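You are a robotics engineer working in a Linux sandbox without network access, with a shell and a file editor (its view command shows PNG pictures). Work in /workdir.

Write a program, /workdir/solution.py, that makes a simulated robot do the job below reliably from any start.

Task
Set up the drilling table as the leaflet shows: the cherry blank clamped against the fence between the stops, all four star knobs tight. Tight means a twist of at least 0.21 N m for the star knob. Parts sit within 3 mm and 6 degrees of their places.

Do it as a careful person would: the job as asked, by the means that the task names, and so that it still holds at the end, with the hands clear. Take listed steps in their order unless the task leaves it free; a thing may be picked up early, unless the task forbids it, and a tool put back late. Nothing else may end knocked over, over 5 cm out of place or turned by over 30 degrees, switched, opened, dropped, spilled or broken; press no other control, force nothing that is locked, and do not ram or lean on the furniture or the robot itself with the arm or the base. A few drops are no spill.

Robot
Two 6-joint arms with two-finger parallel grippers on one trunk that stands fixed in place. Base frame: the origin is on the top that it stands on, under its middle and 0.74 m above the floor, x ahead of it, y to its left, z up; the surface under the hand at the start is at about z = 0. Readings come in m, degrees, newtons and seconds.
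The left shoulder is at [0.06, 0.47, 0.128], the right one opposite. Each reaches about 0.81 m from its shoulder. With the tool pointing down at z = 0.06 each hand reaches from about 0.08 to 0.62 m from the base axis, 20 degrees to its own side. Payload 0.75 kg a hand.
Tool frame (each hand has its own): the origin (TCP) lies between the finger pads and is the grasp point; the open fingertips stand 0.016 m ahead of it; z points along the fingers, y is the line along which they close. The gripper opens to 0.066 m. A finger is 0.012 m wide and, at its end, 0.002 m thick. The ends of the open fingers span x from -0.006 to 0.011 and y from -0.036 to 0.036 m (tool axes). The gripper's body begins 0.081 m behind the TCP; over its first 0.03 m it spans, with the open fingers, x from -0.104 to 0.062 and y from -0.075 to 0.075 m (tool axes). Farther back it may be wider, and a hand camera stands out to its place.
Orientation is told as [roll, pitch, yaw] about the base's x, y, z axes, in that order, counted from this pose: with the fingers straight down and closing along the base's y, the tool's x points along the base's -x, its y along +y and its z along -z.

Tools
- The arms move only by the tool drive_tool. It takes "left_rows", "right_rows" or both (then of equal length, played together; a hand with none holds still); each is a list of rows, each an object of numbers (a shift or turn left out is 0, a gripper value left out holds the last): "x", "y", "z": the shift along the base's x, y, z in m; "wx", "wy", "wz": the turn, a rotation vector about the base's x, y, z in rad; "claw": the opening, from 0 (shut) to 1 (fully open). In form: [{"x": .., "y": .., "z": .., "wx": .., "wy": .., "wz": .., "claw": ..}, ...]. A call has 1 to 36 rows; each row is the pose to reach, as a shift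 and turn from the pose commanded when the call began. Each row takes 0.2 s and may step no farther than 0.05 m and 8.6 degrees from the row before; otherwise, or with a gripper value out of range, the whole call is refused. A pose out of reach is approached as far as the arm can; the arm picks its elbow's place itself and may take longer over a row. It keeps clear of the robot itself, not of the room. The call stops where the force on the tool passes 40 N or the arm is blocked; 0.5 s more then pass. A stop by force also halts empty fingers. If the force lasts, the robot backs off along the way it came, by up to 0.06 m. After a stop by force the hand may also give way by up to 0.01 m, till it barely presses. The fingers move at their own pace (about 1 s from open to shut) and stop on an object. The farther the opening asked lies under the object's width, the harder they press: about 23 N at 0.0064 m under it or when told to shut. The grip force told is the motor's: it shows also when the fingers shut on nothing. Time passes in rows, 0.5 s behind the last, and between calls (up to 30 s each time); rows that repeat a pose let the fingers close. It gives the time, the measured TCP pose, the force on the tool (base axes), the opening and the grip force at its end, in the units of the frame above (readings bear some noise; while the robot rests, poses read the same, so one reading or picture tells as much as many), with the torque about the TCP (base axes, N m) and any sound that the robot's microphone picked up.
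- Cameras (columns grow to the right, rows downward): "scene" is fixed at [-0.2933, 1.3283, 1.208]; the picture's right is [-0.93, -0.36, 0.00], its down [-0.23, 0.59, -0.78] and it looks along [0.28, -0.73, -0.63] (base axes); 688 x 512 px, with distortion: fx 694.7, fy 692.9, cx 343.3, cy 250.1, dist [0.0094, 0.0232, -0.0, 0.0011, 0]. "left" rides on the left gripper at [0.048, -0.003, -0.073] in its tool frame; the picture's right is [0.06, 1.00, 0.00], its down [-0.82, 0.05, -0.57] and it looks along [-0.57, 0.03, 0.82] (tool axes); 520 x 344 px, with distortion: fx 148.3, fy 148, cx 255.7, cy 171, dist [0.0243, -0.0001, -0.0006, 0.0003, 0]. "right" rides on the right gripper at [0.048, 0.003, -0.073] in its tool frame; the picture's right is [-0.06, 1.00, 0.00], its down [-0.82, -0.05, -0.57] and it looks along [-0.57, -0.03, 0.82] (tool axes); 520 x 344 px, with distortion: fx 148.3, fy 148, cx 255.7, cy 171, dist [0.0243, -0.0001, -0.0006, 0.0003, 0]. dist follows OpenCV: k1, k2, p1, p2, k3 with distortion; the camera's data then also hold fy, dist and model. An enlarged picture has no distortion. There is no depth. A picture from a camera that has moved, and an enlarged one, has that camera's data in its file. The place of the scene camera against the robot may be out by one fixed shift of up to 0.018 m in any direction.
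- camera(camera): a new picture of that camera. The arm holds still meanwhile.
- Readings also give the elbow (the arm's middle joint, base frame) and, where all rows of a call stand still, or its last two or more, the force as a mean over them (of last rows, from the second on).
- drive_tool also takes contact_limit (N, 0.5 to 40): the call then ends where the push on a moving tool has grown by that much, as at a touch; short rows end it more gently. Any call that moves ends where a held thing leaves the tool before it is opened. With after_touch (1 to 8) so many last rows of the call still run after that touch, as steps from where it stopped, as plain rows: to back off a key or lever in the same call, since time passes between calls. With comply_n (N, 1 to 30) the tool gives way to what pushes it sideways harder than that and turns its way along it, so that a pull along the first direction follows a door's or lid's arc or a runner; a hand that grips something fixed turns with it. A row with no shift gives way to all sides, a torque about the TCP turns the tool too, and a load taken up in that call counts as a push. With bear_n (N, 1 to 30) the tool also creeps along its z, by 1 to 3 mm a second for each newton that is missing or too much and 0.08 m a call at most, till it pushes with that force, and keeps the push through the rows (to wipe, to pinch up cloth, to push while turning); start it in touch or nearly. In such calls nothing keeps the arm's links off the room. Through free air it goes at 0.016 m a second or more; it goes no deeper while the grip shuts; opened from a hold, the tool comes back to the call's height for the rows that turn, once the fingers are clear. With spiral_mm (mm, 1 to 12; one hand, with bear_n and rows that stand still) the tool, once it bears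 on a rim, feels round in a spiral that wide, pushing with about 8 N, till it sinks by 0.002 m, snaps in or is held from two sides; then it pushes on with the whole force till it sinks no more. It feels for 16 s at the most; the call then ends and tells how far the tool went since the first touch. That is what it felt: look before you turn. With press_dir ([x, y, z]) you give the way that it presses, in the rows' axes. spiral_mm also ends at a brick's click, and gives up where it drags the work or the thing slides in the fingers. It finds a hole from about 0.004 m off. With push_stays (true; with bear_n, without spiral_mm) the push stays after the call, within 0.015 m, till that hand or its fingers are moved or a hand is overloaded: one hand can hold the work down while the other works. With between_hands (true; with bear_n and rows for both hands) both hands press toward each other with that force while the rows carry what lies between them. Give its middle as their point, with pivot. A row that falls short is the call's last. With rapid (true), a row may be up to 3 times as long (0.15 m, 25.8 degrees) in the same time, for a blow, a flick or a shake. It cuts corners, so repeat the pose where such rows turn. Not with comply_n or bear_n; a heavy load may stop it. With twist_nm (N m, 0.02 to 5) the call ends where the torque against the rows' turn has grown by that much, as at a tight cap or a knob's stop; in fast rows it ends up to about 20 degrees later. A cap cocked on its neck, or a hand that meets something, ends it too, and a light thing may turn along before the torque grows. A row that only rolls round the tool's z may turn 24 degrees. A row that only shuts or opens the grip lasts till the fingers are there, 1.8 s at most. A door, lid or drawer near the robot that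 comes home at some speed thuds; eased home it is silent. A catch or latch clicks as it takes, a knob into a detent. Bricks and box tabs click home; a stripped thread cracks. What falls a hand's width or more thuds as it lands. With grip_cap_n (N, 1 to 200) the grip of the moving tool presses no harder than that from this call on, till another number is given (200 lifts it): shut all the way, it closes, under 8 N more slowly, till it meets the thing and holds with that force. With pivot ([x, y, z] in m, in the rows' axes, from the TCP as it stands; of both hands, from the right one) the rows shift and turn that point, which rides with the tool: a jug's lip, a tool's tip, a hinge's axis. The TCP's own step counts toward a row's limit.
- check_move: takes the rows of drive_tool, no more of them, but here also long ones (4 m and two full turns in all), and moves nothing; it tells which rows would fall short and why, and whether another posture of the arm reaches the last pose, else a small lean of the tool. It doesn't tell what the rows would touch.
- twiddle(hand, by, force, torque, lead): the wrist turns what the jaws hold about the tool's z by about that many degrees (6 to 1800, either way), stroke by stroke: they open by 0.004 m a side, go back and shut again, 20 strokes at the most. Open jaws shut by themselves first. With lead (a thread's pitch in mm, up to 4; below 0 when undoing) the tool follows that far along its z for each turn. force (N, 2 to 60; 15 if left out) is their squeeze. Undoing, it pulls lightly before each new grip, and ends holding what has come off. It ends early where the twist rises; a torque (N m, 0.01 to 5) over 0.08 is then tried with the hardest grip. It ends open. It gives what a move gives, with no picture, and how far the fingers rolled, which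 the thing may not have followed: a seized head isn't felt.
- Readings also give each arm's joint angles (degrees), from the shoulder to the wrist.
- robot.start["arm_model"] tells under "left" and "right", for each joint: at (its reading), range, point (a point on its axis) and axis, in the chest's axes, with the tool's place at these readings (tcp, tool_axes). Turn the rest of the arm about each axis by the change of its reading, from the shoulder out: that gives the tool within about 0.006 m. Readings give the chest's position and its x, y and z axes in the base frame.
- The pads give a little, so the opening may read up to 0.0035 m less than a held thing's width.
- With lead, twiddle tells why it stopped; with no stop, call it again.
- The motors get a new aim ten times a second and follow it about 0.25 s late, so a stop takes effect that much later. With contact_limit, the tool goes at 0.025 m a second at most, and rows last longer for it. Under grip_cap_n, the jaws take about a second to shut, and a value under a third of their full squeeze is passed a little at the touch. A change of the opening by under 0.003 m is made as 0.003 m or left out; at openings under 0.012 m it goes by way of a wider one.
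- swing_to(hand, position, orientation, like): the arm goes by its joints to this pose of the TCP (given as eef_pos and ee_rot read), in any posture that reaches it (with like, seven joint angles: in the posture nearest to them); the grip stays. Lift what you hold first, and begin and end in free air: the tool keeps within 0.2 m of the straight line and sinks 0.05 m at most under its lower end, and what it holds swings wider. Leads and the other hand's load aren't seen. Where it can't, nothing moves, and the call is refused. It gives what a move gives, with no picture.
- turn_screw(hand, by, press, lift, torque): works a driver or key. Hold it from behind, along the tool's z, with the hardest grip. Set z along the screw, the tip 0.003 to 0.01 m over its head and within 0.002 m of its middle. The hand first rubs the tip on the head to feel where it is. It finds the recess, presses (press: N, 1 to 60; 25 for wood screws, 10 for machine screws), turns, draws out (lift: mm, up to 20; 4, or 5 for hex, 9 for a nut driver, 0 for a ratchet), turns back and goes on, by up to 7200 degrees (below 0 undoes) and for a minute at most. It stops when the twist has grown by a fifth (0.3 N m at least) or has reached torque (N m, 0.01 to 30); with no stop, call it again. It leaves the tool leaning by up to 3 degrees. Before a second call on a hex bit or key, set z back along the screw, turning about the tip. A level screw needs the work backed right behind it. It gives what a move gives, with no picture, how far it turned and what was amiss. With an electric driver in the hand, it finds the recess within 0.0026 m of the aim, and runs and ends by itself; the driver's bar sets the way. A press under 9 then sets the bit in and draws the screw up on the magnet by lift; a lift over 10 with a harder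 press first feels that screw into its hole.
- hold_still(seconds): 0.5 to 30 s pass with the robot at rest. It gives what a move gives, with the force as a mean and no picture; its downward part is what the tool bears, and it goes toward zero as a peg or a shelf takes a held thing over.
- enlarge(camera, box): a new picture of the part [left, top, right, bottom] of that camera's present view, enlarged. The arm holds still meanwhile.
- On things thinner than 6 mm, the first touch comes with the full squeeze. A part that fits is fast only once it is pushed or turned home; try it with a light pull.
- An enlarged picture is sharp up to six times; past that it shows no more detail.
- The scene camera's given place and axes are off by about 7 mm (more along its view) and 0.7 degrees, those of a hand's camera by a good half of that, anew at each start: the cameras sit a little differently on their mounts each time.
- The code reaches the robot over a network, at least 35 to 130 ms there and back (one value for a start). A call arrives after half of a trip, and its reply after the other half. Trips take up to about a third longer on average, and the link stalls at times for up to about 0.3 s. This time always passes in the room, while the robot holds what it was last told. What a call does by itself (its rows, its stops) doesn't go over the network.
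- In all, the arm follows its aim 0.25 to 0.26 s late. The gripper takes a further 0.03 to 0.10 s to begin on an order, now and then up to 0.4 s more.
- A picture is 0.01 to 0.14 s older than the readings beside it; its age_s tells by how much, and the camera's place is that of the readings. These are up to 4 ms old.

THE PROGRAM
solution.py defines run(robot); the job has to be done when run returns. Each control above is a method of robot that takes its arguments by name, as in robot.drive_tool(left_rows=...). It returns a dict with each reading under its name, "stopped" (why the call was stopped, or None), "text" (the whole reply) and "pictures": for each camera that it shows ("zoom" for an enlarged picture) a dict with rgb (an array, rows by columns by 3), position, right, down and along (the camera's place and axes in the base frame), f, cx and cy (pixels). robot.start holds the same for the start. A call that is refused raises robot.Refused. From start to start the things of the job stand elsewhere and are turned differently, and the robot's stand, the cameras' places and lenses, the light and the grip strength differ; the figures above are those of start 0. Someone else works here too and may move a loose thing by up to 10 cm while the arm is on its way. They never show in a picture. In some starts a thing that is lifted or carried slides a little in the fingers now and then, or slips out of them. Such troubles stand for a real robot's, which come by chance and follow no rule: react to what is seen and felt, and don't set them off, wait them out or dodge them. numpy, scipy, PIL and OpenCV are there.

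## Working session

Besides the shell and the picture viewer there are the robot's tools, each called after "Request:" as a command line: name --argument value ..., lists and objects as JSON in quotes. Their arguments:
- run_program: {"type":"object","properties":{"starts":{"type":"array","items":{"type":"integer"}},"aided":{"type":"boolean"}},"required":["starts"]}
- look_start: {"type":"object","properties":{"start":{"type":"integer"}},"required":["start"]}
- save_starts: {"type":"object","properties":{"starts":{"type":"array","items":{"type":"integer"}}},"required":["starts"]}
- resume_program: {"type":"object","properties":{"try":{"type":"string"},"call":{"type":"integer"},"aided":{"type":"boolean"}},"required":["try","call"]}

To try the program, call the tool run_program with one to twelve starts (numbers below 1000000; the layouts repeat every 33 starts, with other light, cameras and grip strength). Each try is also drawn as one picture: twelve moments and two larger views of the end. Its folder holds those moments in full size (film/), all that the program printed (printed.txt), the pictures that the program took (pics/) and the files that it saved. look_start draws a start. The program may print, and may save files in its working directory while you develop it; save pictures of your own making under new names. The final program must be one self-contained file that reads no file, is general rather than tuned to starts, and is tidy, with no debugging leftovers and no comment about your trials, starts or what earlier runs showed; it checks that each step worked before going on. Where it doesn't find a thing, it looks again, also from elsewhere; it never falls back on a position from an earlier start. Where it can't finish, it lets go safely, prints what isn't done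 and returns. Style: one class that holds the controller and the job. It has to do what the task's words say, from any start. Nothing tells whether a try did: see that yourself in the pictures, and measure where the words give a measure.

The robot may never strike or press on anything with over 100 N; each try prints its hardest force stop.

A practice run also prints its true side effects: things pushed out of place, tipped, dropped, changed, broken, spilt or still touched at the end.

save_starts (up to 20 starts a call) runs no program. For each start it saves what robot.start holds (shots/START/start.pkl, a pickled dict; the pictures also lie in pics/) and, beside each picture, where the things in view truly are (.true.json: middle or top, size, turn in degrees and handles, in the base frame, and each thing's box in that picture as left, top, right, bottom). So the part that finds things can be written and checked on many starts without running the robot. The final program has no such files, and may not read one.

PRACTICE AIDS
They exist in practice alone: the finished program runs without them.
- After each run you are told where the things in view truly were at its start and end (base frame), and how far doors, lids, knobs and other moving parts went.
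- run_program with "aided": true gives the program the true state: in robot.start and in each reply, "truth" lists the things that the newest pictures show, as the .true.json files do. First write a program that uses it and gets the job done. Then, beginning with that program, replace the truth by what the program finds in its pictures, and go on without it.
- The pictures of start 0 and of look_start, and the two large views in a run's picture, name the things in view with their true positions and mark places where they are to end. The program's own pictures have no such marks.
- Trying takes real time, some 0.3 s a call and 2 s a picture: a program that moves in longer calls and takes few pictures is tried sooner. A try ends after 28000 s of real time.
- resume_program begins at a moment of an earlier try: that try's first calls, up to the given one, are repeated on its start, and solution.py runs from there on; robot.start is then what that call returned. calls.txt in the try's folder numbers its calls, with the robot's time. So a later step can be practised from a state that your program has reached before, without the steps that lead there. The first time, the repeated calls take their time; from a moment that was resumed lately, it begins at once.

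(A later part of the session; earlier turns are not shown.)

```bash
cd /workdir; cat src/00_head.py src/10_models.py
```

```text
"""Sets up the drilling table: insert, fence, knobs, stops, blank, risers, hold-down arms, knobs.

Every part is found, and every fit is aimed, by matching the edges of a small model of it to
the pictures of the hand cameras. The table serves as the target on which the arms calibrate
themselves. Poses are 4 x 4 matrices; lengths are in metres, except in the models' drawings.
"""
from types import SimpleNamespace as Record

import cv2
import numpy as np
from scipy.linalg import block_diag
from scipy.ndimage import gaussian_filter1d
from scipy.spatial import ConvexHull
from scipy.spatial.transform import Rotation

X, Y, Z = np.eye(3)
DEG = np.pi / 180
MM = 1e-3
DOWN = np.diag([-1.0, 1.0, -1.0, 1.0])      # the tool with its fingers straight down


# ---------------------------------------------------------------- poses

def shift(x=0.0, y=0.0, z=0.0):
    pose = np.eye(4)
    pose[:3, 3] = x, y, z
    return pose


def turn(axis, angle, about=(0.0, 0.0, 0.0)):
    pose = np.eye(4)
    pose[:3, :3] = cv2.Rodrigues(np.asarray(axis, float) * angle)[0]
    pose[:3, 3] = about - pose[:3, :3] @ about
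    return pose


def flat(x, y, yaw=0.0, z=0.0):
    return shift(x, y, z) @ turn(Z, yaw)


def tool_pose(place, yaw, tilt=0.0):
    """The tool with its camera facing along yaw and its fingers tilted that way."""
    return shift(*place) @ turn(Z, yaw) @ turn(Y, -tilt) @ DOWN


def inverse(pose):
    back = np.eye(4)
    back[:3, :3] = pose[:3, :3].T
    back[:3, 3] = -pose[:3, :3].T @ pose[:3, 3]
    return back


def carry(pose, points):
    return np.asarray(points) @ pose[:3, :3].T + pose[:3, 3]


def from_vector(vector):
    """The pose of a shift and a rotation vector."""
    return shift(*vector[:3]) @ turn(vector[3:], 1.0)


def to_vector(pose):
    return gap(np.eye(4), pose)


def gap(start, goal):
    """Shift and rotation vector, in base axes, that lead from one pose to another."""
    return np.concatenate([goal[:3, 3] - start[:3, 3], cv2.Rodrigues(goal[:3, :3] @ start[:3, :3].T)[0].ravel()])


def moved(pose, step):
    """The pose after a shift and a turn about its own origin, both in base axes."""
    result = turn(step[3:], 1.0) @ pose
    result[:3, 3] = pose[:3, 3] + step[:3]
    return result


def line(start, goal, stride):
    """Poses along the straight way from one pose to another, without the first."""
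    step = gap(start, goal)
    count = int(max(norm(step[:3]) / stride, norm(step[3:]) / (6 * DEG))) + 1
    return [moved(start, share * step) for share in np.linspace(0, 1, count + 1)[1:]]


def raised(pose, height):
    return shift(z=height) @ pose


def heading(pose):
    return np.arctan2(pose[1, 0] - pose[0, 1], pose[0, 0] + pose[1, 1])


def lean(pose):
    return np.arccos(np.clip(pose[2, 2], -1, 1))


def wrap(angle, period=2 * np.pi):
    return (angle + period / 2) % period - period / 2


def unit(vectors):
    return vectors / np.maximum(np.linalg.norm(vectors, axis=-1, keepdims=True), 1e-12)


def norm(vector):
    return float(np.linalg.norm(vector))


def doubt_of(shifts, turns):
    """The covariance of a pose from its spread in millimetres and in degrees."""
    return np.diag(np.square(np.r_[np.broadcast_to(shifts, 3) * MM, np.broadcast_to(turns, 3) * DEG]))


# ---------------------------------------------------------------- models, drawn in millimetres

EDGE_STEP = 1.0 * MM
# Red, green, blue, and how far the brightness may be off (as a logarithm).
BENCH, BLACK, HOLE, MASK = (112, 112, 112, 0.45), (28, 28, 28, 0.4), (14, 10, 8, 0.3), (20, 20, 20, 9.0)
BEIGE, POCKET, BLUE = (200, 192, 165, 0.1), (160, 153, 130, 0.1), (35, 90, 175, 0.7)
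MAPLE, CHERRY, WALNUT = (235, 195, 140, 0.1), (190, 126, 86, 0.15), (122, 85, 68, 0.15)
FIBRE, RED, GREY = (145, 106, 72, 0.15), (190, 55, 42, 0.15), (70, 70, 72, 0.6)
STEEL, BRASS, PAPER = (140, 140, 140, 0.8), (95, 75, 30, 0.7), (225, 218, 212, 0.3)

TOP, TRACK, REAR, FRONT, PIN = 30, 70, 70, -45, 135.5     # table top, tracks, studs, fence pins
REAR_TIP, FRONT_TIP = 88.2, 78.4                          # tips of the studs


def solid(corners, colour):
    corners = np.asarray(corners, float) * MM
    middle = (corners.min(0) + corners.max(0)) / 2
    return Record(planes=np.unique(ConvexHull(corners).equations.round(9), axis=0), corners=corners,
                  middle=middle, radius=np.linalg.norm(corners - middle, axis=1).max(), colour=colour)


def both(half, middle=0.0):
    return middle - half, middle + half


def box(xs, ys, zs, colour):
    return solid([(x, y, z) for x in xs for y in ys for z in zs], colour)


def circle(x, y, z, radius, count=24):
    angles = np.arange(count) * 2 * np.pi / count
    return np.c_[x + radius * np.cos(angles), y + radius * np.sin(angles), np.full(count, z)]


def rod(x, y, radius, zs, colour):
    return solid(np.vstack([circle(x, y, z, radius, 12) for z in zs]), colour)


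def loop(corners):
    corners = np.asarray(corners, float)
    return list(zip(corners, np.roll(corners, -1, 0)))


def mirrored(half):
    return list(half) + [(-a, b) for a, b in half[::-1]]


def extruded(profile, axis, ends):
    """The edges of a profile that is drawn out along an axis."""
    first, last = (np.insert(np.asarray(profile, float), axis, end, 1) for end in ends)
    return loop(first) + loop(last) + list(zip(first, last))


def make_model(solids, lines=(), rods=(), holes=(), **traits):
    """Convex solids and points along their edges; rods and the mouths of holes stand upright."""
    lines, solids = list(lines), list(solids)
    for x, y, radius, low, high in rods:
        solids.append(solid(np.vstack([circle(x, y, low, radius, 12), circle(x, y, high - 1.2, radius, 12),
                                       circle(x, y, high, radius - 0.9, 12)]), STEEL))
    for x, y, z, radius in holes:
        solids.append(rod(x, y, radius, (z - 1, z + 0.02), HOLE))
        lines += loop(circle(x, y, z, radius))
    points, tangents = [np.empty((0, 3))], [np.empty((0, 3))]
    for start, end in np.array(lines, float) * MM:
        count = max(1, round(norm(end - start) / EDGE_STEP))
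        points.append(start + ((np.arange(count) + 0.5) / count)[:, None] * (end - start))
        tangents.append(np.tile(unit(end - start), (count, 1)))
    corners = np.vstack([piece.corners for piece in solids])
    middle = (corners.min(0) + corners.max(0)) / 2
    return Record(solids=solids, points=np.vstack(points), tangents=np.vstack(tangents), rods=np.array(rods) * MM,
                  corners=corners, middle=middle, radius=np.linalg.norm(corners - middle, axis=1).max(), **traits)


def table_model():
    xs, pocket, recess, inner, floor = both(110), both(28.7, 20), both(14.2, 20), TRACK - 10.5, TOP - 18
    half = [(28.7, 28.7), (14.2, 28.7), (14.2, 46.1)]
    cross = [(20 + x, y) for x, y in mirrored(half) + [(-x, -y) for x, y in mirrored(half)]]
    solids = [box(xs, both(170), (0, floor), POCKET), box((xs[0], pocket[0]), both(inner), (0, TOP), BEIGE),
              box((pocket[1], xs[1]), both(inner), (0, TOP), BEIGE)]
    lines = loop([(x, y, TOP) for x, y in mirrored([(109.8, -170), (109.8, 170)])])
    lines += loop([(x, y, TOP) for x, y in cross]) + loop([(x, y, floor) for x, y in cross])
    rods = []
    for side in (-1, 1):
        y, notch = side * TRACK, (side * 28.7, side * 46.1)
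        solids += [box(xs, (side * (TRACK + 10.5), side * 170), (0, TOP), BEIGE),
                   box(pocket, (notch[1], side * inner), (0, TOP), BEIGE),
                   box((pocket[0], recess[0]), notch, (0, TOP), BEIGE), box((recess[1], pocket[1]), notch, (0, TOP), BEIGE),
                   box(xs, both(10.5, y), (0, TOP - 5.7), BEIGE), box(xs, both(10.5, y), (TOP - 5.7, TOP - 5.5), BLUE)]
        for edge in (-1, 1):
            solids.append(box(xs, (y + edge * 5, y + edge * 10.5), (TOP - 5.5, TOP), BLUE))
            lines.append([(x, y + edge * 10.5, TOP) for x in xs])
        for x, tip in ((REAR, REAR_TIP), (FRONT, FRONT_TIP)):
            rods.append((x, y, 3.9, TOP - 5.5, tip))
            lines += loop(circle(x, y, tip, 3.0, 16))
    return make_model(solids, lines, rods, name="drilling table", symmetry=1, colour=BLUE, top=TOP,
                      patches=[(xs, both(10.5, side * TRACK)) for side in (-1, 1)])


def block_model(name, half_x, half_y, height, colour, **traits):
    return make_model([box(both(half_x), both(half_y), (0, height), colour)],
                      extruded(mirrored([(half_x, -half_y), (half_x, half_y)]), 2, (0, height)),
                      name=name, colour=colour, top=height, patches=[(both(half_x), both(half_y))], **traits)


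def fence_model():
    xs = both(20)
    solids = [box(xs, both(165), (10, 45), MAPLE)] + [box(xs, (side * 15, side * 165), (0, 10), MAPLE) for side in (-1, 1)]
    return make_model(solids, extruded(mirrored([(15, 10), (15, 0), (165, 0), (165, 45)]), 0, xs),
                      rods=[(0, y, 3.9, 45, 57) for y in both(PIN)], holes=[(0, y, 45, 4.8) for y in both(TRACK)],
                      name="maple fence", symmetry=2, colour=MAPLE, top=45, patches=[(xs, both(165))],
                      grips=[(90, 40, 0, 22)])


def stop_model():
    ys = both(15)
    solids = [box(both(38), ys, (45, 58), RED)] + [box((side * 20.8, side * 38), ys, (0, 45), RED) for side in (-1, 1)]
    return make_model(solids, extruded(mirrored([(20.8, 45), (20.8, 0), (38, 0), (38, 58)]), 1, ys),
                      holes=[(0, 0, 58, 4.8)], name="stop block", symmetry=2, colour=RED, top=58,
                      patches=[(both(38), ys)], grips=[(0, 30, 0, 48)])


def riser_model():
    xs = both(20)
    solids = [box(xs, both(19), (5, 24), WALNUT), box(xs, both(4.55), (0, 5), WALNUT)]
    solids += [box(xs, (side * 11.4, side * 19), (24, 30), WALNUT) for side in (-1, 1)]
    profile = mirrored([(4.55, 0), (4.55, 5), (19, 5), (19, 30), (11.4, 30), (11.4, 24)])
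    return make_model(solids, extruded(profile, 0, xs), holes=[(0, 0, 24, 4.65)], name="walnut riser", symmetry=2,
                      colour=WALNUT, top=30, patches=[(xs, both(19))], grips=[(0, 38, 0, 11), (90, 40, 0, 11)])


def clamp_model():
    body, nose = [(-20, 0), (50.3, 0), (50.3, 16), (-20, 16)], [(50.3, 0), (74, 0), (74, 6.3), (50.3, 15.8)]
    solids = [solid([(x, y, z) for x, z in profile for y in both(half)], BLUE) for profile, half in ((body, 11), (nose, 10.3))]
    return make_model(solids, extruded(body, 1, both(11)) + extruded(nose, 1, both(10.3)), holes=[(0, 0, 16, 5.0)],
                      name="hold-down arm", symmetry=1, colour=BLUE, top=16, patches=[((-20, 74), both(11))],
                      grips=[(0, 22, 33, 4), (180, 22, 33, 4)])


def knob_model():
    star = circle(0, 0, 0, 1, 36)[:, :2] * np.tile([19, 17.8, 15.35, 14.35, 15.35, 17.8], 6)[:, None]
    lobes = [solid([(x, y, z) for x, y in [(0, 0), *np.roll(star, 3 - 6 * lobe, 0)[:7]] for z in (9.2, 21.2)], GREY)
             for lobe in range(6)]
    lines = loop([(x, y, 21.2) for x, y in star]) + loop([(x, y, 9.2) for x, y in star])
    return make_model(lobes + [rod(0, 0, 10.3, (0, 9.2), BRASS)], lines, holes=[(0, 0, 21.2, 4.8)], name="star knob",
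                      symmetry=6, colour=GREY, top=21.2, grips=[(0, 33, 0, 9)])


def leaflet_model():
    profile = [(0, 0), (193, 0), (147, 265)]
    return make_model([solid([(x, y, z) for x, z in profile for y in both(210)], PAPER)],
                      loop([(0, -210, 0), (0, 210, 0), (147, 210, 265), (147, -210, 265)]), name="leaflet")


def stand_model():
    """The robot's mast and the pedestals of its arms."""
    solids = [rod(0, 0, 52, (0, 35), MASK), rod(0, 0, 34, (35, 100), MASK), rod(0, 0, 22, (100, 500), MASK)]
    for y in both(470):
        solids += [rod(60, y, 105, (0, 8), BENCH), rod(60, y, 62, (0, 140), MASK)]
    return make_model(solids)


def finger_model(opening, margin=0.0):
    """Both fingers in the tool's frame; with a margin, as a mask that also covers their roots."""
    solids, lines = [], []
    for side in (-1, 1):
        def place(x, y, z):
            return np.array([x, side * (opening / MM / 2 + y), z])
        near, near_out, far = place(7.7, 0, 16.1), place(7.7, 2.1, 16.1), place(-2.2, 0, 16.1)
        back, shoulder = place(-26.3, 6.6, -52), place(18.1, 24.9, -36)
        corners = [near, near_out, far, place(-2.2, 2.1, 16.1), back, place(-26.3, 24.9, -52), shoulder, place(18.1, 5, -36)]
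        if margin:
            root = [place(x, y, z) for x, z in ((18, -31), (28, -42), (28, -60), (-27, -52), (0, -80), (-27, -80)) for y in (4, 36)]
            solids += [solid([corner + way * margin for corner in piece for way in (X, -X, Y, -Y, Z)], MASK)
                       for piece in (corners, root)]
        else:
            solids.append(solid(corners, BLACK))
            lines += [(near, far), (far, far + 0.7 * (back - far)), (near_out, near_out + 0.6 * (shoulder - near_out))]
    return make_model(solids, lines)


# A grip is the fingers' heading, the width between them, and their tips' x and z on the part.
TABLE, FENCE, STOP, RISER = table_model(), fence_model(), stop_model(), riser_model()
CLAMP, KNOB = clamp_model(), knob_model()
INSERT = block_model("backer insert", 27.9, 27.9, 17.8, FIBRE, symmetry=4, grips=[(0, 56, 0, 5)])
BLANK = block_model("cherry blank", 27.4, 119.5, 19, CHERRY, symmetry=2, grips=[(90, 55, 0, 5)])
RACK, LEAFLET, STAND = block_model("rack", 70, 28, 11.5, FIBRE, symmetry=2), leaflet_model(), stand_model()
KIT = ((FENCE, 1), (BLANK, 1), (RACK, 1), (STOP, 2), (CLAMP, 2), (INSERT, 1), (RISER, 2), (KNOB, 4))
```

```bash
cd /workdir; cat src/20_vision.py src/25_spot.py
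```

```text
# ---------------------------------------------------------------- matching models to pictures

CHANNELS = np.array([[1 / 3, 1 / 3, 1 / 3], [0.7, 0.0, -0.7], [0.4, -0.8, 0.4]], np.float32)


def make_view(picture, pose, balance=1.0):
    """A picture without distortion, as brightness and two colour channels, with its camera's pose."""
    rgb, f = np.ascontiguousarray(picture["rgb"]), picture["f"]
    centre, valid = np.array([picture["cx"], picture["cy"]], float), np.ones(rgb.shape[:2], np.uint8)
    if "dist" in picture:
        lens = np.array([[f, 0, centre[0]], [0, picture["fy"], centre[1]], [0, 0, 1]])
        ideal = np.array([[f, 0, centre[0]], [0, f, centre[1]], [0, 0, 1]])
        maps = cv2.initUndistortRectifyMap(lens, np.asarray(picture["dist"], float), None, ideal,
                                           rgb.shape[1::-1], cv2.CV_32FC1)
        rgb = cv2.remap(rgb, *maps, cv2.INTER_CUBIC, borderMode=cv2.BORDER_REPLICATE)
        valid = cv2.remap(valid, *maps, cv2.INTER_NEAREST)
    rgb = (rgb * balance).astype(np.float32)
    return Record(rgb=rgb, image=rgb @ CHANNELS.T, f=f, centre=centre, size=np.array(rgb.shape[1::-1]),
                  valid=cv2.erode(valid, np.ones((9, 9), np.uint8), borderValue=0) > 0, pose=pose, slopes={},
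                  reach=9.0, masks=[])


def project(view, points):
    """Pixels and depths of points."""
    local = carry(inverse(view.pose), points)
    depth = np.maximum(local[..., 2], 5 * MM)
    return view.f * local[..., :2] / depth[..., None] + view.centre, local[..., 2]


def rays(view, pixels):
    local = np.concatenate([(pixels - view.centre) / view.f, np.ones_like(pixels[..., :1])], -1)
    return unit(local @ view.pose[:3, :3].T)


def inside(view, pixels):
    index = np.clip(pixels, 0, view.size - 1).astype(int)
    return view.valid[index[..., 1], index[..., 0]]


def sample(image, pixels):
    """Interpolated values at a rows x columns x 2 array of pixels."""
    return cv2.remap(image, pixels.astype(np.float32), None, cv2.INTER_LINEAR, borderMode=cv2.BORDER_REPLICATE)


def cast(bodies, origin, directions):
    """What rays meet first: distance, expected colour, doubt in its brightness, and which body."""
    count = len(directions)
    distance, owner = np.full(count, np.inf), np.full(count, -1)
    colour, doubt = np.tile(np.array(BENCH[:3], float), (count, 1)), np.full(count, BENCH[3])
    normal = np.tile(Z, (count, 1))
    for number, (model, pose) in enumerate(bodies):
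        start, ways = carry(inverse(pose), origin), directions @ pose[:3, :3]
        offset = model.middle - start
        if not np.any(offset @ offset - (ways @ offset) ** 2 < model.radius ** 2):
            continue
        for piece in model.solids:
            offset = piece.middle - start
            near = np.flatnonzero(offset @ offset - (ways @ offset) ** 2 < piece.radius ** 2)
            if not len(near):
                continue
            rate = ways[near] @ piece.planes[:, :3].T
            reach = -(piece.planes[:, :3] @ start + piece.planes[:, 3]) / np.where(rate == 0, 1e-12, rate)
            entries = np.where(rate < 0, reach, -np.inf)
            entry = entries.max(1)
            hit = (entry < np.where(rate >= 0, reach, np.inf).min(1)) & (entry > 0) & (entry < distance[near])
            near = near[hit]
            distance[near], owner[near] = entry[hit], number
            colour[near], doubt[near] = piece.colour[:3], piece.colour[3]
            normal[near] = piece.planes[entries[hit].argmax(1), :3] @ pose[:3, :3].T
    upward = np.clip(normal[:, 2], 0, 1)
    return Record(distance=distance, owner=owner, normal=normal, doubt=doubt + 0.3 * (1 - upward),
                  colour=colour * (0.45 + 0.55 * upward)[:, None])


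def clearance(points, bodies):
    """How far the nearest of these points lies from the bodies, up to 3 cm; below zero inside one."""
    least = 30 * MM
    for model, pose in bodies:
        local = carry(inverse(pose), points)
        if np.linalg.norm(local - model.middle, axis=1).min() < model.radius + least:
            for piece in model.solids:
                least = min(least, (local @ piece.planes[:, :3].T + piece.planes[:, 3]).max(1).min())
    return least


def tint(colour):
    """Colour without brightness."""
    channels = (np.asarray(colour, float) + 6) @ CHANNELS.T
    return channels[..., 1:] / channels[..., :1]


def visible_edges(view, bodies, others=(), spacing=4.0):
    """The edge points of bodies that the view shows, with the contrast to expect across each."""
    eye = view.pose[:3, 3]
    points, tangents, steps = [], [], []
    for model, pose in bodies:
        own, along = model.points, model.tangents
        local = carry(inverse(pose), eye)
        for x, y, radius, low, high in model.rods:
            side = unit(np.cross(Z, local - (x, y, 0))) * radius
            line = np.array([[x, y, z] for z in np.arange(low + EDGE_STEP / 2, high - 2 * MM, EDGE_STEP)])
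            own = np.vstack([own, line + side, line - side])
            along = np.vstack([along, np.tile(Z, (2 * len(line), 1))])
        points.append(carry(pose, own))
        tangents.append(along @ pose[:3, :3].T)
        steps.append(np.arange(len(own)))
    points, tangents, steps = np.vstack(points), np.vstack(tangents), np.concatenate(steps)
    pixels, depth = project(view, points)
    run = project(view, points + EDGE_STEP * tangents)[0] - pixels
    length = np.maximum(np.linalg.norm(run, axis=1), 1e-6)
    keep = (depth > 0.02) & inside(view, pixels) & (steps * 0.618034 % 1 < length / spacing)
    points, pixels, run = points[keep], pixels[keep], unit(run[keep])
    normals = np.c_[-run[:, 1], run[:, 0]]
    everything = list(bodies) + list(others) + view.masks
    reach = np.linalg.norm(points - eye, axis=1)
    seen = cast(everything, eye, unit(points - eye)).distance > reach - 0.8 * MM
    points, pixels, normals = points[seen], pixels[seen], normals[seen]
    ahead, behind = (cast(everything, eye, rays(view, pixels + side * normals)) for side in (1.5, -1.5))
    change = (ahead.colour - behind.colour) @ CHANNELS.T
    hue = tint(ahead.colour) - tint(behind.colour)
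    ratio = np.abs(np.log(ahead.colour.mean(1) / behind.colour.mean(1)))
    sure = ratio > np.hypot(ahead.doubt, behind.doubt)
    coloured = np.linalg.norm(hue, axis=1) > 0.22
    contrast = np.where(coloured[:, None], np.c_[np.zeros(len(hue)), unit(hue)], X)
    contrast = unit(np.where(sure[:, None], unit(change) + 0.7 * coloured[:, None] * contrast, contrast))
    real = (ratio > 0.02) | coloured | (np.sum(ahead.normal * behind.normal, 1) < 0.95)
    real &= np.maximum(ahead.doubt, behind.doubt) < MASK[3]
    return Record(points=points[real], pixels=pixels[real], normals=normals[real], contrast=contrast[real],
                  signed=(sure | coloured)[real])


def pixel_rates(view, points, normals, frame):
    """How fast edge points cross their edges in the picture as the frame shifts and turns."""
    local = carry(inverse(view.pose), points)
    across = np.c_[normals, -np.sum(normals * local[:, :2], 1) / local[:, 2]] * (view.f / local[:, 2:])
    across = across @ view.pose[:3, :3].T @ frame[:3, :3]
    return np.c_[across, np.cross(carry(inverse(frame), points), across)]


def edge_peaks(view, edges, reach):
    """Places and strengths (0 to 1) of the contrast steps on a line across each edge point."""
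    offsets = np.arange(-reach - 2, reach + 3.0)
    lines = edges.pixels[:, None] + offsets[:, None] * edges.normals[:, None]
    along = (edges.normals[:, ::-1] * (1, -1))[:, None]
    profile = sum(sample(view.image, lines + side * along) for side in (-2, -1, 0, 1, 2)) / 5
    slope = np.einsum("nkc,nc->nk", gaussian_filter1d(profile, 0.9, axis=1, order=1), edges.contrast)
    slope = np.where(edges.signed[:, None], slope, np.abs(slope))
    before, here, after = slope[:, :-2], slope[:, 1:-1], slope[:, 2:]
    peak = (here > before) & (here >= after) & (here > 1.0)
    places = offsets[1:-1] + np.where(peak, 0.5 * (before - after) / np.minimum(before - 2 * here + after, -1e-6), 0)
    return places, np.where(peak, here ** 2 / (here ** 2 + 3.0 ** 2), 0.0)


def refine(views, bodies, frame, doubt, others=(), start=np.eye(4), reaches=(8, 4, 3)):
    """Moves rigidly joined bodies onto their edges in the views.

    doubt is the covariance of their place, along and about the axes of frame. The result holds the
    move, the share of their edges that was found, and the doubt that remains.
    """
    total, prior = to_vector(inverse(frame) @ start @ frame), np.linalg.inv(doubt)
    result = Record(move=start, share=0.0, count=0, doubt=doubt)
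    for reach in reaches:
        found = []
        for view in views:
            edges = visible_edges(view, [(model, result.move @ pose) for model, pose in bodies], others)
            if len(edges.points) >= 8:
                found.append((pixel_rates(view, edges.points, edges.normals, result.move @ frame),
                              *edge_peaks(view, edges, reach)))
        if not found:
            return Record(move=start, share=0.0, count=0, doubt=doubt)
        rates, places, strengths = map(np.concatenate, zip(*found))
        rows, step = np.arange(len(places)), np.zeros(6)
        noise = 0.5 ** 2 * max(len(rows) / 25, 1)
        for width in np.geomspace(reach / 1.5, 0.8, 8):
            votes = strengths * np.exp(-0.5 * ((places - (rates @ step)[:, None]) / width) ** 2)
            best = votes.argmax(1)
            weights = votes[rows, best] / noise
            information = rates.T @ (weights[:, None] * rates) + prior
            step = np.linalg.solve(information, rates.T @ (weights * places[rows, best]) - prior @ total)
        total = to_vector(from_vector(total) @ from_vector(step))
        result = Record(move=frame @ from_vector(total) @ inverse(frame), share=float(votes[rows, best].mean()),
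                        count=len(rows), doubt=np.linalg.inv(information))
    return result


def edge_scores(view, edges, pixels, blur):
    """How well the edges, drawn at each of many sets of pixels, lie on contrast in the view."""
    if blur not in view.slopes:
        smooth = cv2.GaussianBlur(view.image, (0, 0), blur)
        view.slopes[blur] = [cv2.Sobel(smooth, cv2.CV_32F, *way, scale=blur / 8) for way in ((1, 0), (0, 1))]
    across, down = (np.einsum("hnc,nc->hn", sample(slope, pixels), edges.contrast) for slope in view.slopes[blur])
    slope = across * edges.normals[:, 0] + down * edges.normals[:, 1]
    stray = np.abs(across * edges.normals[:, 1] - down * edges.normals[:, 0])
    slope = np.maximum(np.where(edges.signed, slope, np.abs(slope)) - stray, 0)
    return np.mean(inside(view, pixels) * slope ** 2 / (slope ** 2 + 4.0 ** 2), 1)


def search(view, bodies, frame, doubt, others=(), keep=3):
    """The best few of many trial moves, drawn from the doubt and then from around the best."""
    edges = visible_edges(view, bodies, others)
    if len(edges.points) < 12:
        return []
    chosen = slice(None, None, len(edges.points) // 140 + 1)
    edges = Record(**{name: value[chosen] for name, value in vars(edges).items()})
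    local = carry(inverse(frame), edges.points)
    spread = np.random.default_rng(0).standard_normal((1500, 6)) @ np.linalg.cholesky(doubt).T
    steps = 1.2 * spread
    for blur, narrowing in ((4.0, 0.35), (2.0, 0.0)):
        points = local @ Rotation.from_rotvec(steps[:, 3:]).as_matrix().transpose(0, 2, 1) + steps[:, None, :3]
        pixels = project(view, carry(frame, points))[0]
        scores, found = edge_scores(view, edges, pixels, blur), []
        while len(found) < (2 * keep if narrowing else keep) and (not found or scores.max() > 0):
            found.append(scores.argmax())
            scores[np.linalg.norm(pixels - pixels[found[-1]], axis=2).mean(1) < 1.5 * blur] = 0
        steps = np.resize(steps[found], spread.shape) + narrowing * spread
    return [frame @ from_vector(step) @ inverse(frame) for step in steps[:len(found)]]


def match(views, bodies, frame, doubt, others=(), enough=0.8):
    """The best fit of the bodies within the doubt; the first view is the widest."""
    fit = refine(views[:1], bodies, frame, doubt, others)
    if fit.share < enough:
        fits = [refine(views[:1], bodies, frame, doubt, others, start, (5, 3))
                for start in search(views[0], bodies, frame, doubt, others)]
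        fit = max([fit] + fits, key=lambda other: other.share * min(other.count, max(fit.count, 30)))
    return refine(views, bodies, frame, doubt, others, fit.move) if len(views) > 1 else fit


# ---------------------------------------------------------------- finding things on the bench

CELL = 2.5 * MM
GROUND = np.stack(np.meshgrid(np.arange(-0.22, 0.8, CELL), np.arange(-0.76, 0.76, CELL), [0.0], indexing="ij"), -1)[:, :, 0]


def hide(view, bodies):
    """Notes how far the view reaches before it meets these bodies."""
    pixels = np.stack(np.meshgrid(*(np.arange(2.0, side, 4) for side in view.size)), -1)
    reach = cast(bodies, view.pose[:3, 3], rays(view, pixels).reshape(-1, 3)).distance.reshape(pixels.shape[:2])
    view.reach = np.minimum(view.reach, reach.clip(0, 9)).astype(np.float32)


def seen_from_above(view, places):
    """The colours of these places in the view, and how well it shows each of them (0 to 1)."""
    pixels, depth = project(view, places)
    offsets = view.pose[:3, 3] - places
    distance = np.linalg.norm(offsets, axis=2)
    free = sample(cv2.erode(view.reach, None), pixels / 4 - 0.5) > distance - 4 * MM
    steep = offsets[..., 2] / distance
    return sample(view.rgb, pixels), ((depth > 0) & inside(view, pixels) & free & (steep > 0.55)) * steep ** 12


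def likeness(model, colours):
    """How much each cell looks like the model's top, from 0 to 1. A knob is grey, so it is known by its dark hole."""
    if model is KNOB:
        light = np.log(np.maximum(colours.mean(2), 0) + 5)
        ring = cv2.circle(np.zeros((9, 9), np.uint8), (4, 4), 4, 1)
        return np.clip((cv2.erode(light, ring) - light) / 0.6, 0, 1)
    tints = (tint(colours) @ (1, 1j)) / (tint(model.colour[:3]) @ (1, 1j))
    leeway = np.interp(colours.max(2), (200, 245), (7 * DEG, 30 * DEG))
    return np.exp(-0.5 * (np.angle(tints) / leeway) ** 2) * np.clip(np.abs(tints) * 3 - 0.7, 0, 1)


def footprint(model, yaw):
    """The cells under the model's top, and those of a band around it."""
    reach = int((norm(model.middle[:2]) + model.radius) / CELL) + 8
    steps = np.arange(-reach, reach + 1) * CELL / MM
    x, y = np.moveaxis(np.stack(np.meshgrid(steps, steps, indexing="ij"), -1) @ turn(Z, yaw)[:2, :2], -1, 0)
    if model is KNOB:
        masks = np.hypot(x, y) < 4, np.abs(np.hypot(x, y) - 28) < 5
    else:
        outside = np.min([np.max([xs[0] - x, x - xs[1], ys[0] - y, y - ys[1]], 0) for xs, ys in model.patches], 0)
        masks = outside < 0, np.abs(outside - 9) < 5
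    return [(mask / mask.sum()).astype(np.float32) for mask in masks]


def stands_free(model, pose, others):
    core = model.middle + np.array([(0, 0, 0), X, -X, Y, -Y]) * 8 * MM
    return clearance(carry(pose, core), others) > 0


def spot(views, model, ground, others, keep):
    """Where patches of the model's colour and outline lie on free ground, as (score, pose) pairs."""
    like, weight = np.zeros((2, *ground.shape[:2]), np.float32)
    for view in views:
        middle = ((view.pose[:2, 3] - ground[0, 0, :2]) / CELL).astype(int)
        window = tuple(slice(max(cell - 150, 0), cell + 150) for cell in middle)
        colours, shown = seen_from_above(view, ground[window] + model.top * MM * Z)
        if shown.any():
            like[window] += shown * likeness(model, colours)
            weight[window] += shown
    layers = like / np.maximum(weight, 1e-9), (weight > 0).astype(np.float32)
    period = 2 * np.pi / max(model.symmetry, 2)
    yaws = [0.0] if model is KNOB else np.arange(0, period, min(15 * DEG, 12 * MM / model.radius))
    scores = []
    for yaw in yaws:
        on_top, top_shown, on_band, band_shown = (cv2.filter2D(layer, -1, cells, borderType=cv2.BORDER_CONSTANT)
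                                                  for cells in footprint(model, yaw) for layer in layers)
        scores.append((on_top / np.maximum(top_shown, 0.4) - on_band / np.maximum(band_shown, 0.4)) * top_shown.clip(0) ** 0.5)
    scores, best = np.max(scores, 0), np.argmax(scores, 0)
    found = []
    while len(found) < keep and scores.max() > (0.12 if model is KNOB else 0.3):
        cell = np.unravel_index(scores.argmax(), scores.shape)
        pose = shift(*ground[cell]) @ turn(Z, yaws[best[cell]])
        free = stands_free(model, pose, others)
        if free:
            found.append((float(scores[cell]), pose))
        scores[np.linalg.norm(ground - ground[cell], axis=2) < (max(25 * MM, 0.8 * model.radius) if free else 10 * MM)] = 0
    return found


def ways_to_lie(model, pose):
    """The poses that share this one's outline but differ in their edges."""
    if model is KNOB:
        return [pose @ turn(Z, yaw * DEG) for yaw in (0, 15, 30, 45)]
    if model is RISER:
        upright = [flat(*carry(pose, model.middle)[:2], heading(pose) + yaw, pose[2, 3]) for yaw in (0, np.pi / 2)]
        return [pose] + [each @ turn(X, tilt * DEG, model.middle) for each in upright for tilt in (0, -20, 20)]
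    return [pose, pose @ turn(Z, np.pi, model.middle)] if model.symmetry == 1 else [pose]


def identify(views, model, pose, doubt, others):
    """The way of lying that fits the views best, as a fit that also holds the pose."""
    fits = []
    for each in ways_to_lie(model, pose):
        fits.append(match(views, [(model, each)], each @ shift(*model.middle), doubt, others))
        fits[-1].pose = fits[-1].move @ each
    return max(fits, key=lambda fit: fit.share)


def best_views(views, model, pose):
    """The views in the order of how much they show of a thing, and from how near."""
    corners = carry(pose, model.corners[::len(model.corners) // 40 + 1] * (1, 1, 0) + model.top * MM * Z)[None]
    return sorted(views, key=lambda view: -np.mean(seen_from_above(view, corners)[1] ** 0.1))
```

```bash
cd /workdir; cat src/30_arm.py src/40_job.py
```

```text
# ---------------------------------------------------------------- the arms

MOVING = [0, 1, 3, 4, 5, 6]     # the third of the seven listed joints is fixed
HAND_LENGTH, LONGEST = 0.2, 0.599
FULL_OPENING = 0.066
SAFE_HEIGHT = 0.112             # above the highest thing on the table
PAD = np.array([2.7, 0.0, 16.0]) * MM     # the middle of the fingertips, in the tool's frame


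def read_pose(readings, hand):
    pose = shift(*readings[hand + "_eef_pos"])
    pose[:3, :3] = Rotation.from_euler("xyz", readings[hand + "_ee_rot"], degrees=True).as_matrix()
    return pose @ DOWN


def camera_pose(picture):
    pose = shift(*picture["position"])
    pose[:3, :3] = Rotation.from_matrix(np.c_[picture["right"], picture["down"], picture["along"]]).as_matrix()
    return pose


def make_arm(start, hand):
    """An arm's geometry and state.

    errors holds the offsets of its joints, of its camera and of its base, which calibration finds;
    slack is how far each joint's command lies ahead of the joint.
    """
    model, chest = start["arm_model"][hand], np.array(start["chest position"])
    tool = shift(*(model["tcp"] + chest))
    tool[:3, :3] = Rotation.from_matrix(np.transpose(model["tool_axes"])).as_matrix()
    points, zero = np.array(model["point"])[MOVING] + chest, np.radians(model["at"])[MOVING]
    doubt = block_diag(doubt_of(1.5 * DEG / MM, (4, 3, 2)), doubt_of(0.5, 0.3), doubt_of((25, 25, 4), (0.5, 0.5, 4)))
    return Record(name=hand, side=np.sign(points[1, 1]), shoulder=points[1], points=points, zero=zero, tool=tool,
                  axes=unit(np.array(model["axis"])[MOVING]), limits=np.radians(model["range"])[MOVING],
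                  mount=inverse(read_pose(start, hand)) @ camera_pose(start["pictures"][hand]),
                  errors=np.zeros(18), doubt=doubt, trim=np.zeros(6), balance=np.ones(3),
                  joints=zero, slack=np.zeros(6), opening=FULL_OPENING, held=None, grip=None)


def forward(arm, joints):
    """The tool's pose as it reads at these joint angles, and its rates of shift and turn with each."""
    pose, axes, points = np.eye(4), [], []
    for axis, point, angle in zip(arm.axes, arm.points, joints - arm.zero):
        axes.append(pose[:3, :3] @ axis)
        points.append(carry(pose, point))
        pose = pose @ turn(axis, angle, point)
    pose = pose @ arm.tool
    return pose, np.hstack([np.cross(axes, pose[:3, 3] - points), axes]).T


def backward(arm, pose, joints=None):
    """The joint angles at which the tool reads this pose, or None."""
    wrist = carry(pose, -HAND_LENGTH * Z) - arm.shoulder
    if joints is None:
        joints, now = arm.zero.copy(), arm.points[4] - arm.shoulder
        joints[0] += arm.axes[0, 2] * wrap(np.arctan2(wrist[1], wrist[0]) - np.arctan2(now[1], now[0]))
        joints[5] += np.sign(arm.axes[5, 2]) * heading(pose @ inverse(forward(arm, joints)[0]))
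        joints[5] = wrap(joints[5])
    for _ in range(20):
        reached, rates = forward(arm, joints)
        miss = gap(reached, pose)
        if norm(miss) < 3e-5:
            return joints
        step = np.linalg.solve(rates.T @ rates + 1e-7 * np.eye(6), rates.T @ miss)
        joints = joints + step / max(1.0, np.abs(step).max() / 0.5)
        joints[2] = max(joints[2], 13 * DEG)
    return None


def true_pose(arm, joints):
    """Where the tool truly is at these joint angles, as far as calibration knows."""
    return moved(from_vector(arm.errors[12:]) @ forward(arm, joints + arm.errors[:6])[0], arm.trim)


def joints_for(arm, pose, near=None):
    """The joint angles that truly put the tool at this pose, or None."""
    pose = inverse(from_vector(arm.errors[12:])) @ moved(pose, -arm.trim)
    if norm(carry(pose, -HAND_LENGTH * Z) - arm.shoulder) > LONGEST + 5 * MM:
        return None
    joints = backward(arm, pose, None if near is None else near + arm.errors[:6])
    return None if joints is None else joints - arm.errors[:6]


def error_rates(arm):
    """How the tool's pose, as its camera sees it, changes with the arm's errors (in the tool's axes)."""
    pose, rates = forward(arm, arm.joints + arm.errors[:6])
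    lever = np.block([[np.eye(3), np.cross(np.eye(3), pose[:3, 3]).T], [np.zeros((3, 3)), np.eye(3)]])
    axes = block_diag(pose[:3, :3].T, pose[:3, :3].T)
    return np.hstack([axes @ rates, np.eye(6), axes @ lever])


def play(arm, joints):
    """The middle and the half width of the slack within which friction holds each joint."""
    axis = arm.axes[1]
    elbow = carry(turn(axis, joints[1] - arm.zero[1], arm.shoulder), arm.points[2])
    wrist = carry(turn(axis, joints[1] - arm.zero[1], arm.shoulder) @ turn(axis, joints[2] - arm.zero[2], arm.points[2]),
                  arm.points[4])
    sag = (2.3 * (wrist - arm.shoulder) + 1.5 * (elbow - arm.shoulder)) @ np.cross(axis, Z)
    return (np.array([0, -sag, -0.38, 0, 0, 0]) * DEG,
            np.array([0.2, 0.45 + 0.52 * abs(sag), 0.48, 0.25, 0.3, 0.25]) * DEG)


def stretch(arm, pose):
    """How far the wrist lies from the shoulder at this pose of the tool."""
    return norm(carry(inverse(from_vector(arm.errors[12:])) @ pose, -HAND_LENGTH * Z) - arm.shoulder)


def hand_points(opening, grip=None, model=None):
    """Points all over the gripper, and over what it holds, in the tool's frame."""
    points = [(x, y, z) for x in np.linspace(-104, 62, 7) for y in np.linspace(-75, 75, 6) for z in (-81, -130)]
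    for up in (0, 5, 11, 18, 26, 36, 46, 58, 75):
        for x in np.linspace(-2.2 - 0.355 * up, 7.7 + 0.2 * up, 3 + up // 15):
            for y in (0.1 * up, 2.1 + 0.44 * up):
                points += [(x, side * (opening / MM / 2 + y), 16.1 - up) for side in (-1, 1)]
    points = np.array(points) * MM
    return np.vstack([points, carry(grip, model.points[::12])]) if model else points


def aloft(arm, pose, points, retreat=0.0):
    """The pose, raised till these points clear all low things, and drawn back into the arm's reach."""
    pose = raised(pose, max(SAFE_HEIGHT - carry(pose, points)[:, 2].min(), 0))
    outward = (carry(pose, -HAND_LENGTH * Z) - arm.shoulder) * (1, 1, 0)
    pose = shift(*-unit(outward) * np.clip(norm(outward) - 0.3, 0, retreat)) @ pose
    while stretch(arm, pose) > LONGEST - 6 * MM:
        pose = shift(*-unit(outward) * 2 * MM) @ pose
    return pose


def grips(model):
    """The ways to hold a part: the tool's pose in the part's frame, and the width between the fingers."""
    for yaw, width, x, tip in model.grips:
        depth = (model.top - tip) / 2 * MM
        for tilt in np.arange(-48, 49, 6) * DEG:
            tool = tool_pose((x * MM, 0, tip * MM + depth), yaw * DEG, tilt) @ shift(*(depth * Z - PAD))
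            yield Record(tool=tool, width=width * MM, opening=min((width + 14) * MM, FULL_OPENING))


def alike(model, pose):
    """The poses in which a part looks just the same."""
    return [pose @ turn(Z, 2 * np.pi * step / model.symmetry) for step in range(model.symmetry)]


def withdrawn(pose, distance):
    """The tool moved up by this much, along the faces that it grips."""
    return shift(*unit(Z - pose[2, 1] * pose[:3, 1]) * distance) @ pose


def effort(arm, pose, rise, points, others):
    """How awkward it is to have the tool at this pose, and so much above it; infinite where it cannot be."""
    slant, far = np.arccos(np.clip(-pose[2, 2], -1, 1)), max(stretch(arm, pose), stretch(arm, withdrawn(pose, rise)))
    if slant > 55 * DEG or far > LONGEST - 6 * MM:
        return np.inf
    points = carry(pose, points)
    room = min(clearance(points, others), points[:, 2].min() + 2 * MM)
    joints = joints_for(arm, pose) if room > -3 * MM else None
    if joints is None:
        return np.inf
    spare = np.min([joints - arm.limits[:, 0], arm.limits[:, 1] - joints])
    if spare < 4 * DEG:
        return np.inf
    return (slant / (10 * DEG) + abs(joints[5]) / (120 * DEG) + max(1 - spare / (20 * DEG), 0)
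            + (max(far - 0.55, 0) / 0.025) ** 2 + (max(6 * MM - room, 0) / (2.5 * MM)) ** 2)


# ---------------------------------------------------------------- the job

class DrillingTableJob:
    """Drives both arms, keeps track of the parts and works through the leaflet."""

    def __init__(self, robot):
        self.robot = robot
        self.readings = robot.start
        self.arms = [make_arm(robot.start, hand) for hand in ("left", "right")]
        self.table = None
        self.leaflet, self.parts = [], []
        self.busy = self.arms[1]
        for arm in self.arms:
            self.update(arm)
            arm.slack = play(arm, arm.joints)[0]

    # ------------------------------------------------------------ moving

    def update(self, arm):
        rough = np.radians(self.readings[arm.name + "_joint angles"])[MOVING]
        exact = backward(arm, read_pose(self.readings, arm.name), rough)
        arm.joints = rough if exact is None else exact
        arm.opening = self.readings[arm.name + "_grip_width"]

    def pose(self, arm):
        return true_pose(arm, arm.joints)

    def send(self, arm, steps, opening=None, **options):
        """Plays rows, given as shifts and turns; tells whether they all ran."""
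        rows = [dict(zip(("x", "y", "z", "wx", "wy", "wz"), map(float, step))) for step in steps]
        if opening is not None:
            for row in rows:
                row["claw"] = float(np.clip(opening / FULL_OPENING, 0, 1))
        self.readings = self.robot.drive_tool(**{arm.name + "_rows": rows}, **options)
        for each in self.arms:
            self.update(each)
        return not self.readings["stopped"] and not any("out of reach" in key for key in self.readings)

    def drive(self, arm, path, touching=False, stride=0.035, **options):
        """Leads the joints through a list of angles, each commanded ahead by what its friction holds back."""
        commands, anchor, ways = [arm.joints + arm.slack], arm.joints, np.zeros(6)
        for joints in path:
            middle, half = play(arm, joints)
            moving = np.abs(joints - anchor) > 0.06 * DEG
            ways, anchor = np.where(moving, np.sign(joints - anchor), ways), np.where(moving, joints, anchor)
            command = joints + middle + ways * half
            step = gap(forward(arm, commands[-1])[0], forward(arm, command)[0])
            count = int(max(norm(step[:3]) / stride, norm(step[3:]) / (7 * DEG))) + 1
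            commands += list(np.linspace(commands[-1], command, count + 1)[1:])
        poses = [forward(arm, command)[0] for command in commands]
        for first in range(0, len(poses) - 1, 36):
            if not self.send(arm, [gap(poses[first], pose) for pose in poses[first + 1:first + 37]], **options):
                arm.slack = play(arm, arm.joints)[0]
                return False
        arm.slack = commands[-1] - arm.joints
        if not touching:
            arm.slack = middle + np.where(ways, ways * half, np.clip(arm.slack - middle, -half, half))
        return True

    def straight(self, arm, goal, stride=0.012, **options):
        """Moves the tool along a straight line."""
        path = [arm.joints]
        for pose in line(self.pose(arm), goal, stride):
            path.append(joints_for(arm, pose, path[-1]))
            if path[-1] is None:
                return False
        return self.drive(arm, path[1:], **options)

    def route(self, arm, goal, retreat):
        """Joint angles that lead up, across above all low things, drawn back by retreat, and down to the goal."""
        points = hand_points(arm.opening, arm.grip, arm.held and arm.held.model)
        ends = [joints_for(arm, aloft(arm, pose, points, retreat)) for pose in (self.pose(arm), goal)]
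        if ends[0] is None or ends[1] is None:
            return None
        poses = [true_pose(arm, joints) for joints in ends]
        count = int(max(norm(gap(*poses)[:3]) / 0.025, np.abs(ends[1] - ends[0]).max() / (5 * DEG))) + 2
        across = [aloft(arm, true_pose(arm, joints), points) for joints in np.linspace(*ends, count)]
        path = [arm.joints]
        for pose in line(self.pose(arm), poses[0], 0.025) + across[1:] + line(poses[1], goal, 0.025):
            path.append(joints_for(arm, pose, path[-1]))
            if path[-1] is None:
                return None
        tall = [(STAND, np.eye(4))] + self.leaflet
        room = [clearance(carry(true_pose(arm, joints), points), tall) for joints in path]
        return path[1:] if min(room) > min(20 * MM, room[0] - 3 * MM, room[-1] - 3 * MM) else None

    def travel(self, arm, goal, **options):
        """Goes to a pose through free air, once the other arm is out of the way."""
        if self.busy not in (None, arm):
            self.park(self.busy)
        self.busy = arm
        arm.trim = np.zeros(6)
        for retreat in np.arange(0, 0.25, 0.04):
            path = self.route(arm, goal, retreat)
            if path:
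                return self.drive(arm, path, **options)
        return False

    def park(self, arm):
        self.travel(arm, tool_pose((0.27, 0.44 * arm.side, 0.24), 0.0))
        self.busy = None

    def claw(self, arm, opening):
        self.send(arm, [np.zeros(6)], opening)

    # ------------------------------------------------------------ looking

    def eye(self, arm):
        return self.pose(arm) @ from_vector(arm.errors[6:12]) @ arm.mount

    def picture(self, arm):
        view = make_view(self.robot.camera(camera=arm.name)["pictures"][arm.name], self.eye(arm), arm.balance)
        view.masks = self.masks(arm)
        return view

    def close_up(self, arm, view, points):
        """An enlarged view of these points."""
        pixels = np.clip(project(view, points)[0], 0, view.size)
        half = view.size * np.clip(np.max(np.ptp(pixels, axis=0) / view.size) * 0.62, 0.18, 0.4)
        middle = np.clip((pixels.min(0) + pixels.max(0)) / 2, half, view.size - half)
        reply = self.robot.enlarge(camera=arm.name, box=[int(side) for side in np.r_[middle - half, middle + half]])
        close = make_view(reply["pictures"]["zoom"], view.pose, arm.balance)
        close.masks = view.masks
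        return close

    def masks(self, arm):
        return [(finger_model(arm.opening, 1.5), self.pose(arm)), (STAND, np.eye(4))]

    def things(self, without=None):
        """All that is known to stand on the bench or to be held."""
        for arm in self.arms:
            if arm.held:
                arm.held.pose = self.pose(arm) @ arm.grip
        bodies = [(part.model, part.pose) for part in self.parts if part is not without]
        return bodies + self.leaflet + ([] if without is TABLE else [(TABLE, self.table)])

    # ------------------------------------------------------------ calibrating

    def find_fingers(self, arm):
        """Learns where the camera sits from where it sees the fingers."""
        tool, fingers = self.pose(arm), finger_model(arm.opening)
        wide = self.picture(arm)
        wide.masks = []
        views = [wide, self.close_up(arm, wide, carry(tool, fingers.points))]
        fit = match(views, [(fingers, tool)], tool, doubt_of(4.5, 0.3), enough=1.0)
        if fit.share > 0.6:
            arm.mount = inverse(tool) @ inverse(fit.move) @ tool @ arm.mount
        return fit.share > 0.6

    def whiten(self, arm, view):
        """Learns the camera's colour cast from the grey bench."""
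        hide(view, view.masks)
        colours, shown = seen_from_above(view, GROUND)
        colours = colours[shown > 0]
        tints = tint(colours)
        counts, reds, greens = np.histogram2d(*tints.T, bins=41, range=[(-0.3, 0.3)] * 2,
                                              weights=colours.mean(1) < np.percentile(colours.mean(1), 70))
        red, green = np.unravel_index(cv2.GaussianBlur(counts, (0, 0), 1.5).argmax(), counts.shape)
        bench = np.median(colours[np.linalg.norm(tints - (reds[red], greens[green]), axis=1) < 0.05], 0)
        arm.balance = arm.balance * bench.mean() / bench

    def learn(self, arm, fit):
        """Corrects the arm's errors by a fit of the table, and trims away what they leave unexplained."""
        before = true_pose(arm, arm.joints) @ from_vector(arm.errors[6:12])
        seen = inverse(fit.move) @ before
        arm.trim = np.zeros(6)
        noise = fit.doubt + doubt_of(0.5, 0.12)
        start = arm.errors
        for _ in range(3):
            rates = error_rates(arm)
            miss = to_vector(inverse(self.pose(arm) @ from_vector(arm.errors[6:12])) @ seen) + rates @ (arm.errors - start)
            gain = arm.doubt @ rates.T @ np.linalg.inv(rates @ arm.doubt @ rates.T + noise)
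            arm.errors = start + gain @ miss
        arm.doubt = arm.doubt - gain @ rates @ arm.doubt
        arm.doubt = (arm.doubt + arm.doubt.T) / 2
        arm.trim = gap(self.pose(arm), seen @ inverse(from_vector(arm.errors[6:12])))

    def sight_table(self, arm, views):
        """Places the hand, and with it the views, by the table's edges; tells whether that worked."""
        rates = error_rates(arm)
        doubt = 4 * rates @ arm.doubt @ rates.T + doubt_of(1.2, 0.3)
        fit = match(views, [(TABLE, self.table)], self.pose(arm), doubt, self.things(TABLE))
        if fit.share < 0.6 or fit.count < 60:
            return False
        self.learn(arm, fit)
        for view in views:
            view.pose, view.masks = self.eye(arm), self.masks(arm)
        return True

    def find_table(self, arm):
        """The arm's first sight of the table, which may be anywhere ahead of the robot."""
        for x, y in ((0.33, 0.06), (0.25, 0.02), (0.38, 0.16), (0.25, 0.2)):
            if not self.travel(arm, tool_pose((x, y * arm.side, 0.23), 0.0, 10 * DEG)):
                continue
            self.whiten(arm, self.picture(arm))
            view = self.picture(arm)
            hide(view, view.masks)
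            fits = [(match([view], [(TABLE, pose)], raised(pose, TOP * MM), doubt_of(10, (4, 4, 3)), enough=1.0), pose)
                    for _, spotted in spot([view], TABLE, GROUND, [], 2) for pose in ways_to_lie(TABLE, spotted)]
            fit, pose = max(fits, key=lambda pair: pair[0].share, default=(None, None))
            if fit and fit.share > 0.65:
                if self.table is None:
                    self.table = pose
                move = fit.move @ pose @ inverse(self.table)
                self.learn(arm, Record(move=move, doubt=doubt_of(1, 0.3)))
                return True
        return False

    def calibrate(self, arm):
        """Looks at the table from all round, so that the arm's errors can be told apart."""
        outward = self.table[:2, 3] - arm.shoulder[:2]
        bearing = np.arctan2(outward[1], outward[0])
        views = []
        for back, aside, height, yaw, tilt, roll in ((0.14, 0.0, 0.17, 0, 0, 0), (0.11, 0.07, 0.16, -70, 0, 10),
                                                     (0.12, 0.02, 0.15, -130, -12, 0), (0.20, 0.0, 0.14, 0, 28, -12),
                                                     (0.11, -0.07, 0.16, 70, 0, -10), (0.12, -0.02, 0.15, 130, -12, 0),
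                                                     (0.08, 0.0, 0.14, 0, 15, 12)):
            place = carry(flat(*arm.shoulder[:2], bearing), (min(norm(outward) - back, 0.5), aside, height))
            if self.travel(arm, tool_pose(place, bearing + yaw * DEG, tilt * DEG) @ turn(X, roll * DEG)):
                view = self.picture(arm)
                if self.sight_table(arm, [view]):
                    views.append(view)
        if views and not self.leaflet:
            self.find_leaflet(views)
        if arm is self.arms[0]:
            drift = flat(*arm.errors[12:14], arm.errors[17])
            self.table = inverse(drift) @ self.table
            self.leaflet = [(model, inverse(drift) @ pose) for model, pose in self.leaflet]
            arm.errors[12:] = to_vector(inverse(drift) @ from_vector(arm.errors[12:]))
        return len(views) >= 3

    # ------------------------------------------------------------ finding the parts

    def find_leaflet(self, views):
        """The leaflet's easel stands somewhere behind the table, where the hands have to keep clear of it."""
        views = sorted(views, key=lambda view: -view.pose[0, 2])[:4]
        fits = []
        for y in np.arange(-0.16, 0.17, 0.08):
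            pose = self.table @ shift(0.17, y)
            fits.append(match(views, [(LEAFLET, pose)], pose, doubt_of((30, 35, 1), (0.3, 0.3, 8)), self.things(), 1.0))
            fits[-1].pose = fits[-1].move @ pose
        fit = max(fits, key=lambda each: each.share * min(each.count, 150))
        if fit.share > 0.6:
            self.leaflet = [(LEAFLET, fit.pose)]

    def survey_views(self, arm):
        """Pictures of the arm's side of the bench, from above."""
        views = []
        for bearing, reach, tilt in ((5, 0.27, -28), (60, 0.27, -28), (110, 0.27, -28), (78, 0.40, -15), (40, 0.40, -15),
                                     (5, 0.40, -15), (15, 0.51, 0), (48, 0.51, 0), (76, 0.51, 0)):
            bearing *= -arm.side * DEG
            for nearer in (0.0, 0.05, 0.1):
                place = carry(flat(*arm.shoulder[:2], bearing), (reach - nearer, 0, 0.2))
                pose = tool_pose(place, bearing, tilt * DEG + nearer * 3)
                if clearance(carry(pose, hand_points(FULL_OPENING)), self.leaflet) > 25 * MM:
                    if self.travel(arm, pose, opening=FULL_OPENING):
                        views.append(self.picture(arm))
                    break
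        return views

    def take_stock(self, views):
        """Finds anew all parts that are not fitted yet."""
        self.parts = [part for part in self.parts if part.fitted]
        ground = GROUND.copy()
        ground[np.all(np.abs(carry(inverse(self.table), GROUND)[..., :2]) < TABLE.corners.max(0)[:2], -1), 2] = TOP * MM
        for view in views:
            hide(view, view.masks + self.things())
        for model, number in KIT:
            missing = number - sum(part.model is model for part in self.parts)
            found = []
            for score, pose in spot(views, model, ground, self.things() + [(STAND, np.eye(4))], missing + 4) if missing else ():
                fits = [identify([view], model, pose, doubt_of((4, 4, 2), (1, 1, 5)), self.things())
                        for view in best_views(views, model, pose)[:2]]
                fit = max(fits, key=lambda each: each.share * (each.count > 12))
                if fit.share > 0.6:
                    found.append((fit.share + score / 2, fit.pose))
            for _, pose in sorted(found, key=lambda pair: -pair[0]):
                if missing and stands_free(model, pose, self.things()):
                    self.parts.append(Record(model=model, pose=pose, fitted=model is RACK))
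                    missing -= 1
                    for view in views:
                        hide(view, [(model, pose)])

    def survey(self):
        arms = sorted(self.arms, key=lambda arm: arm is not self.busy)
        self.take_stock([view for arm in arms for view in self.survey_views(arm)])
```

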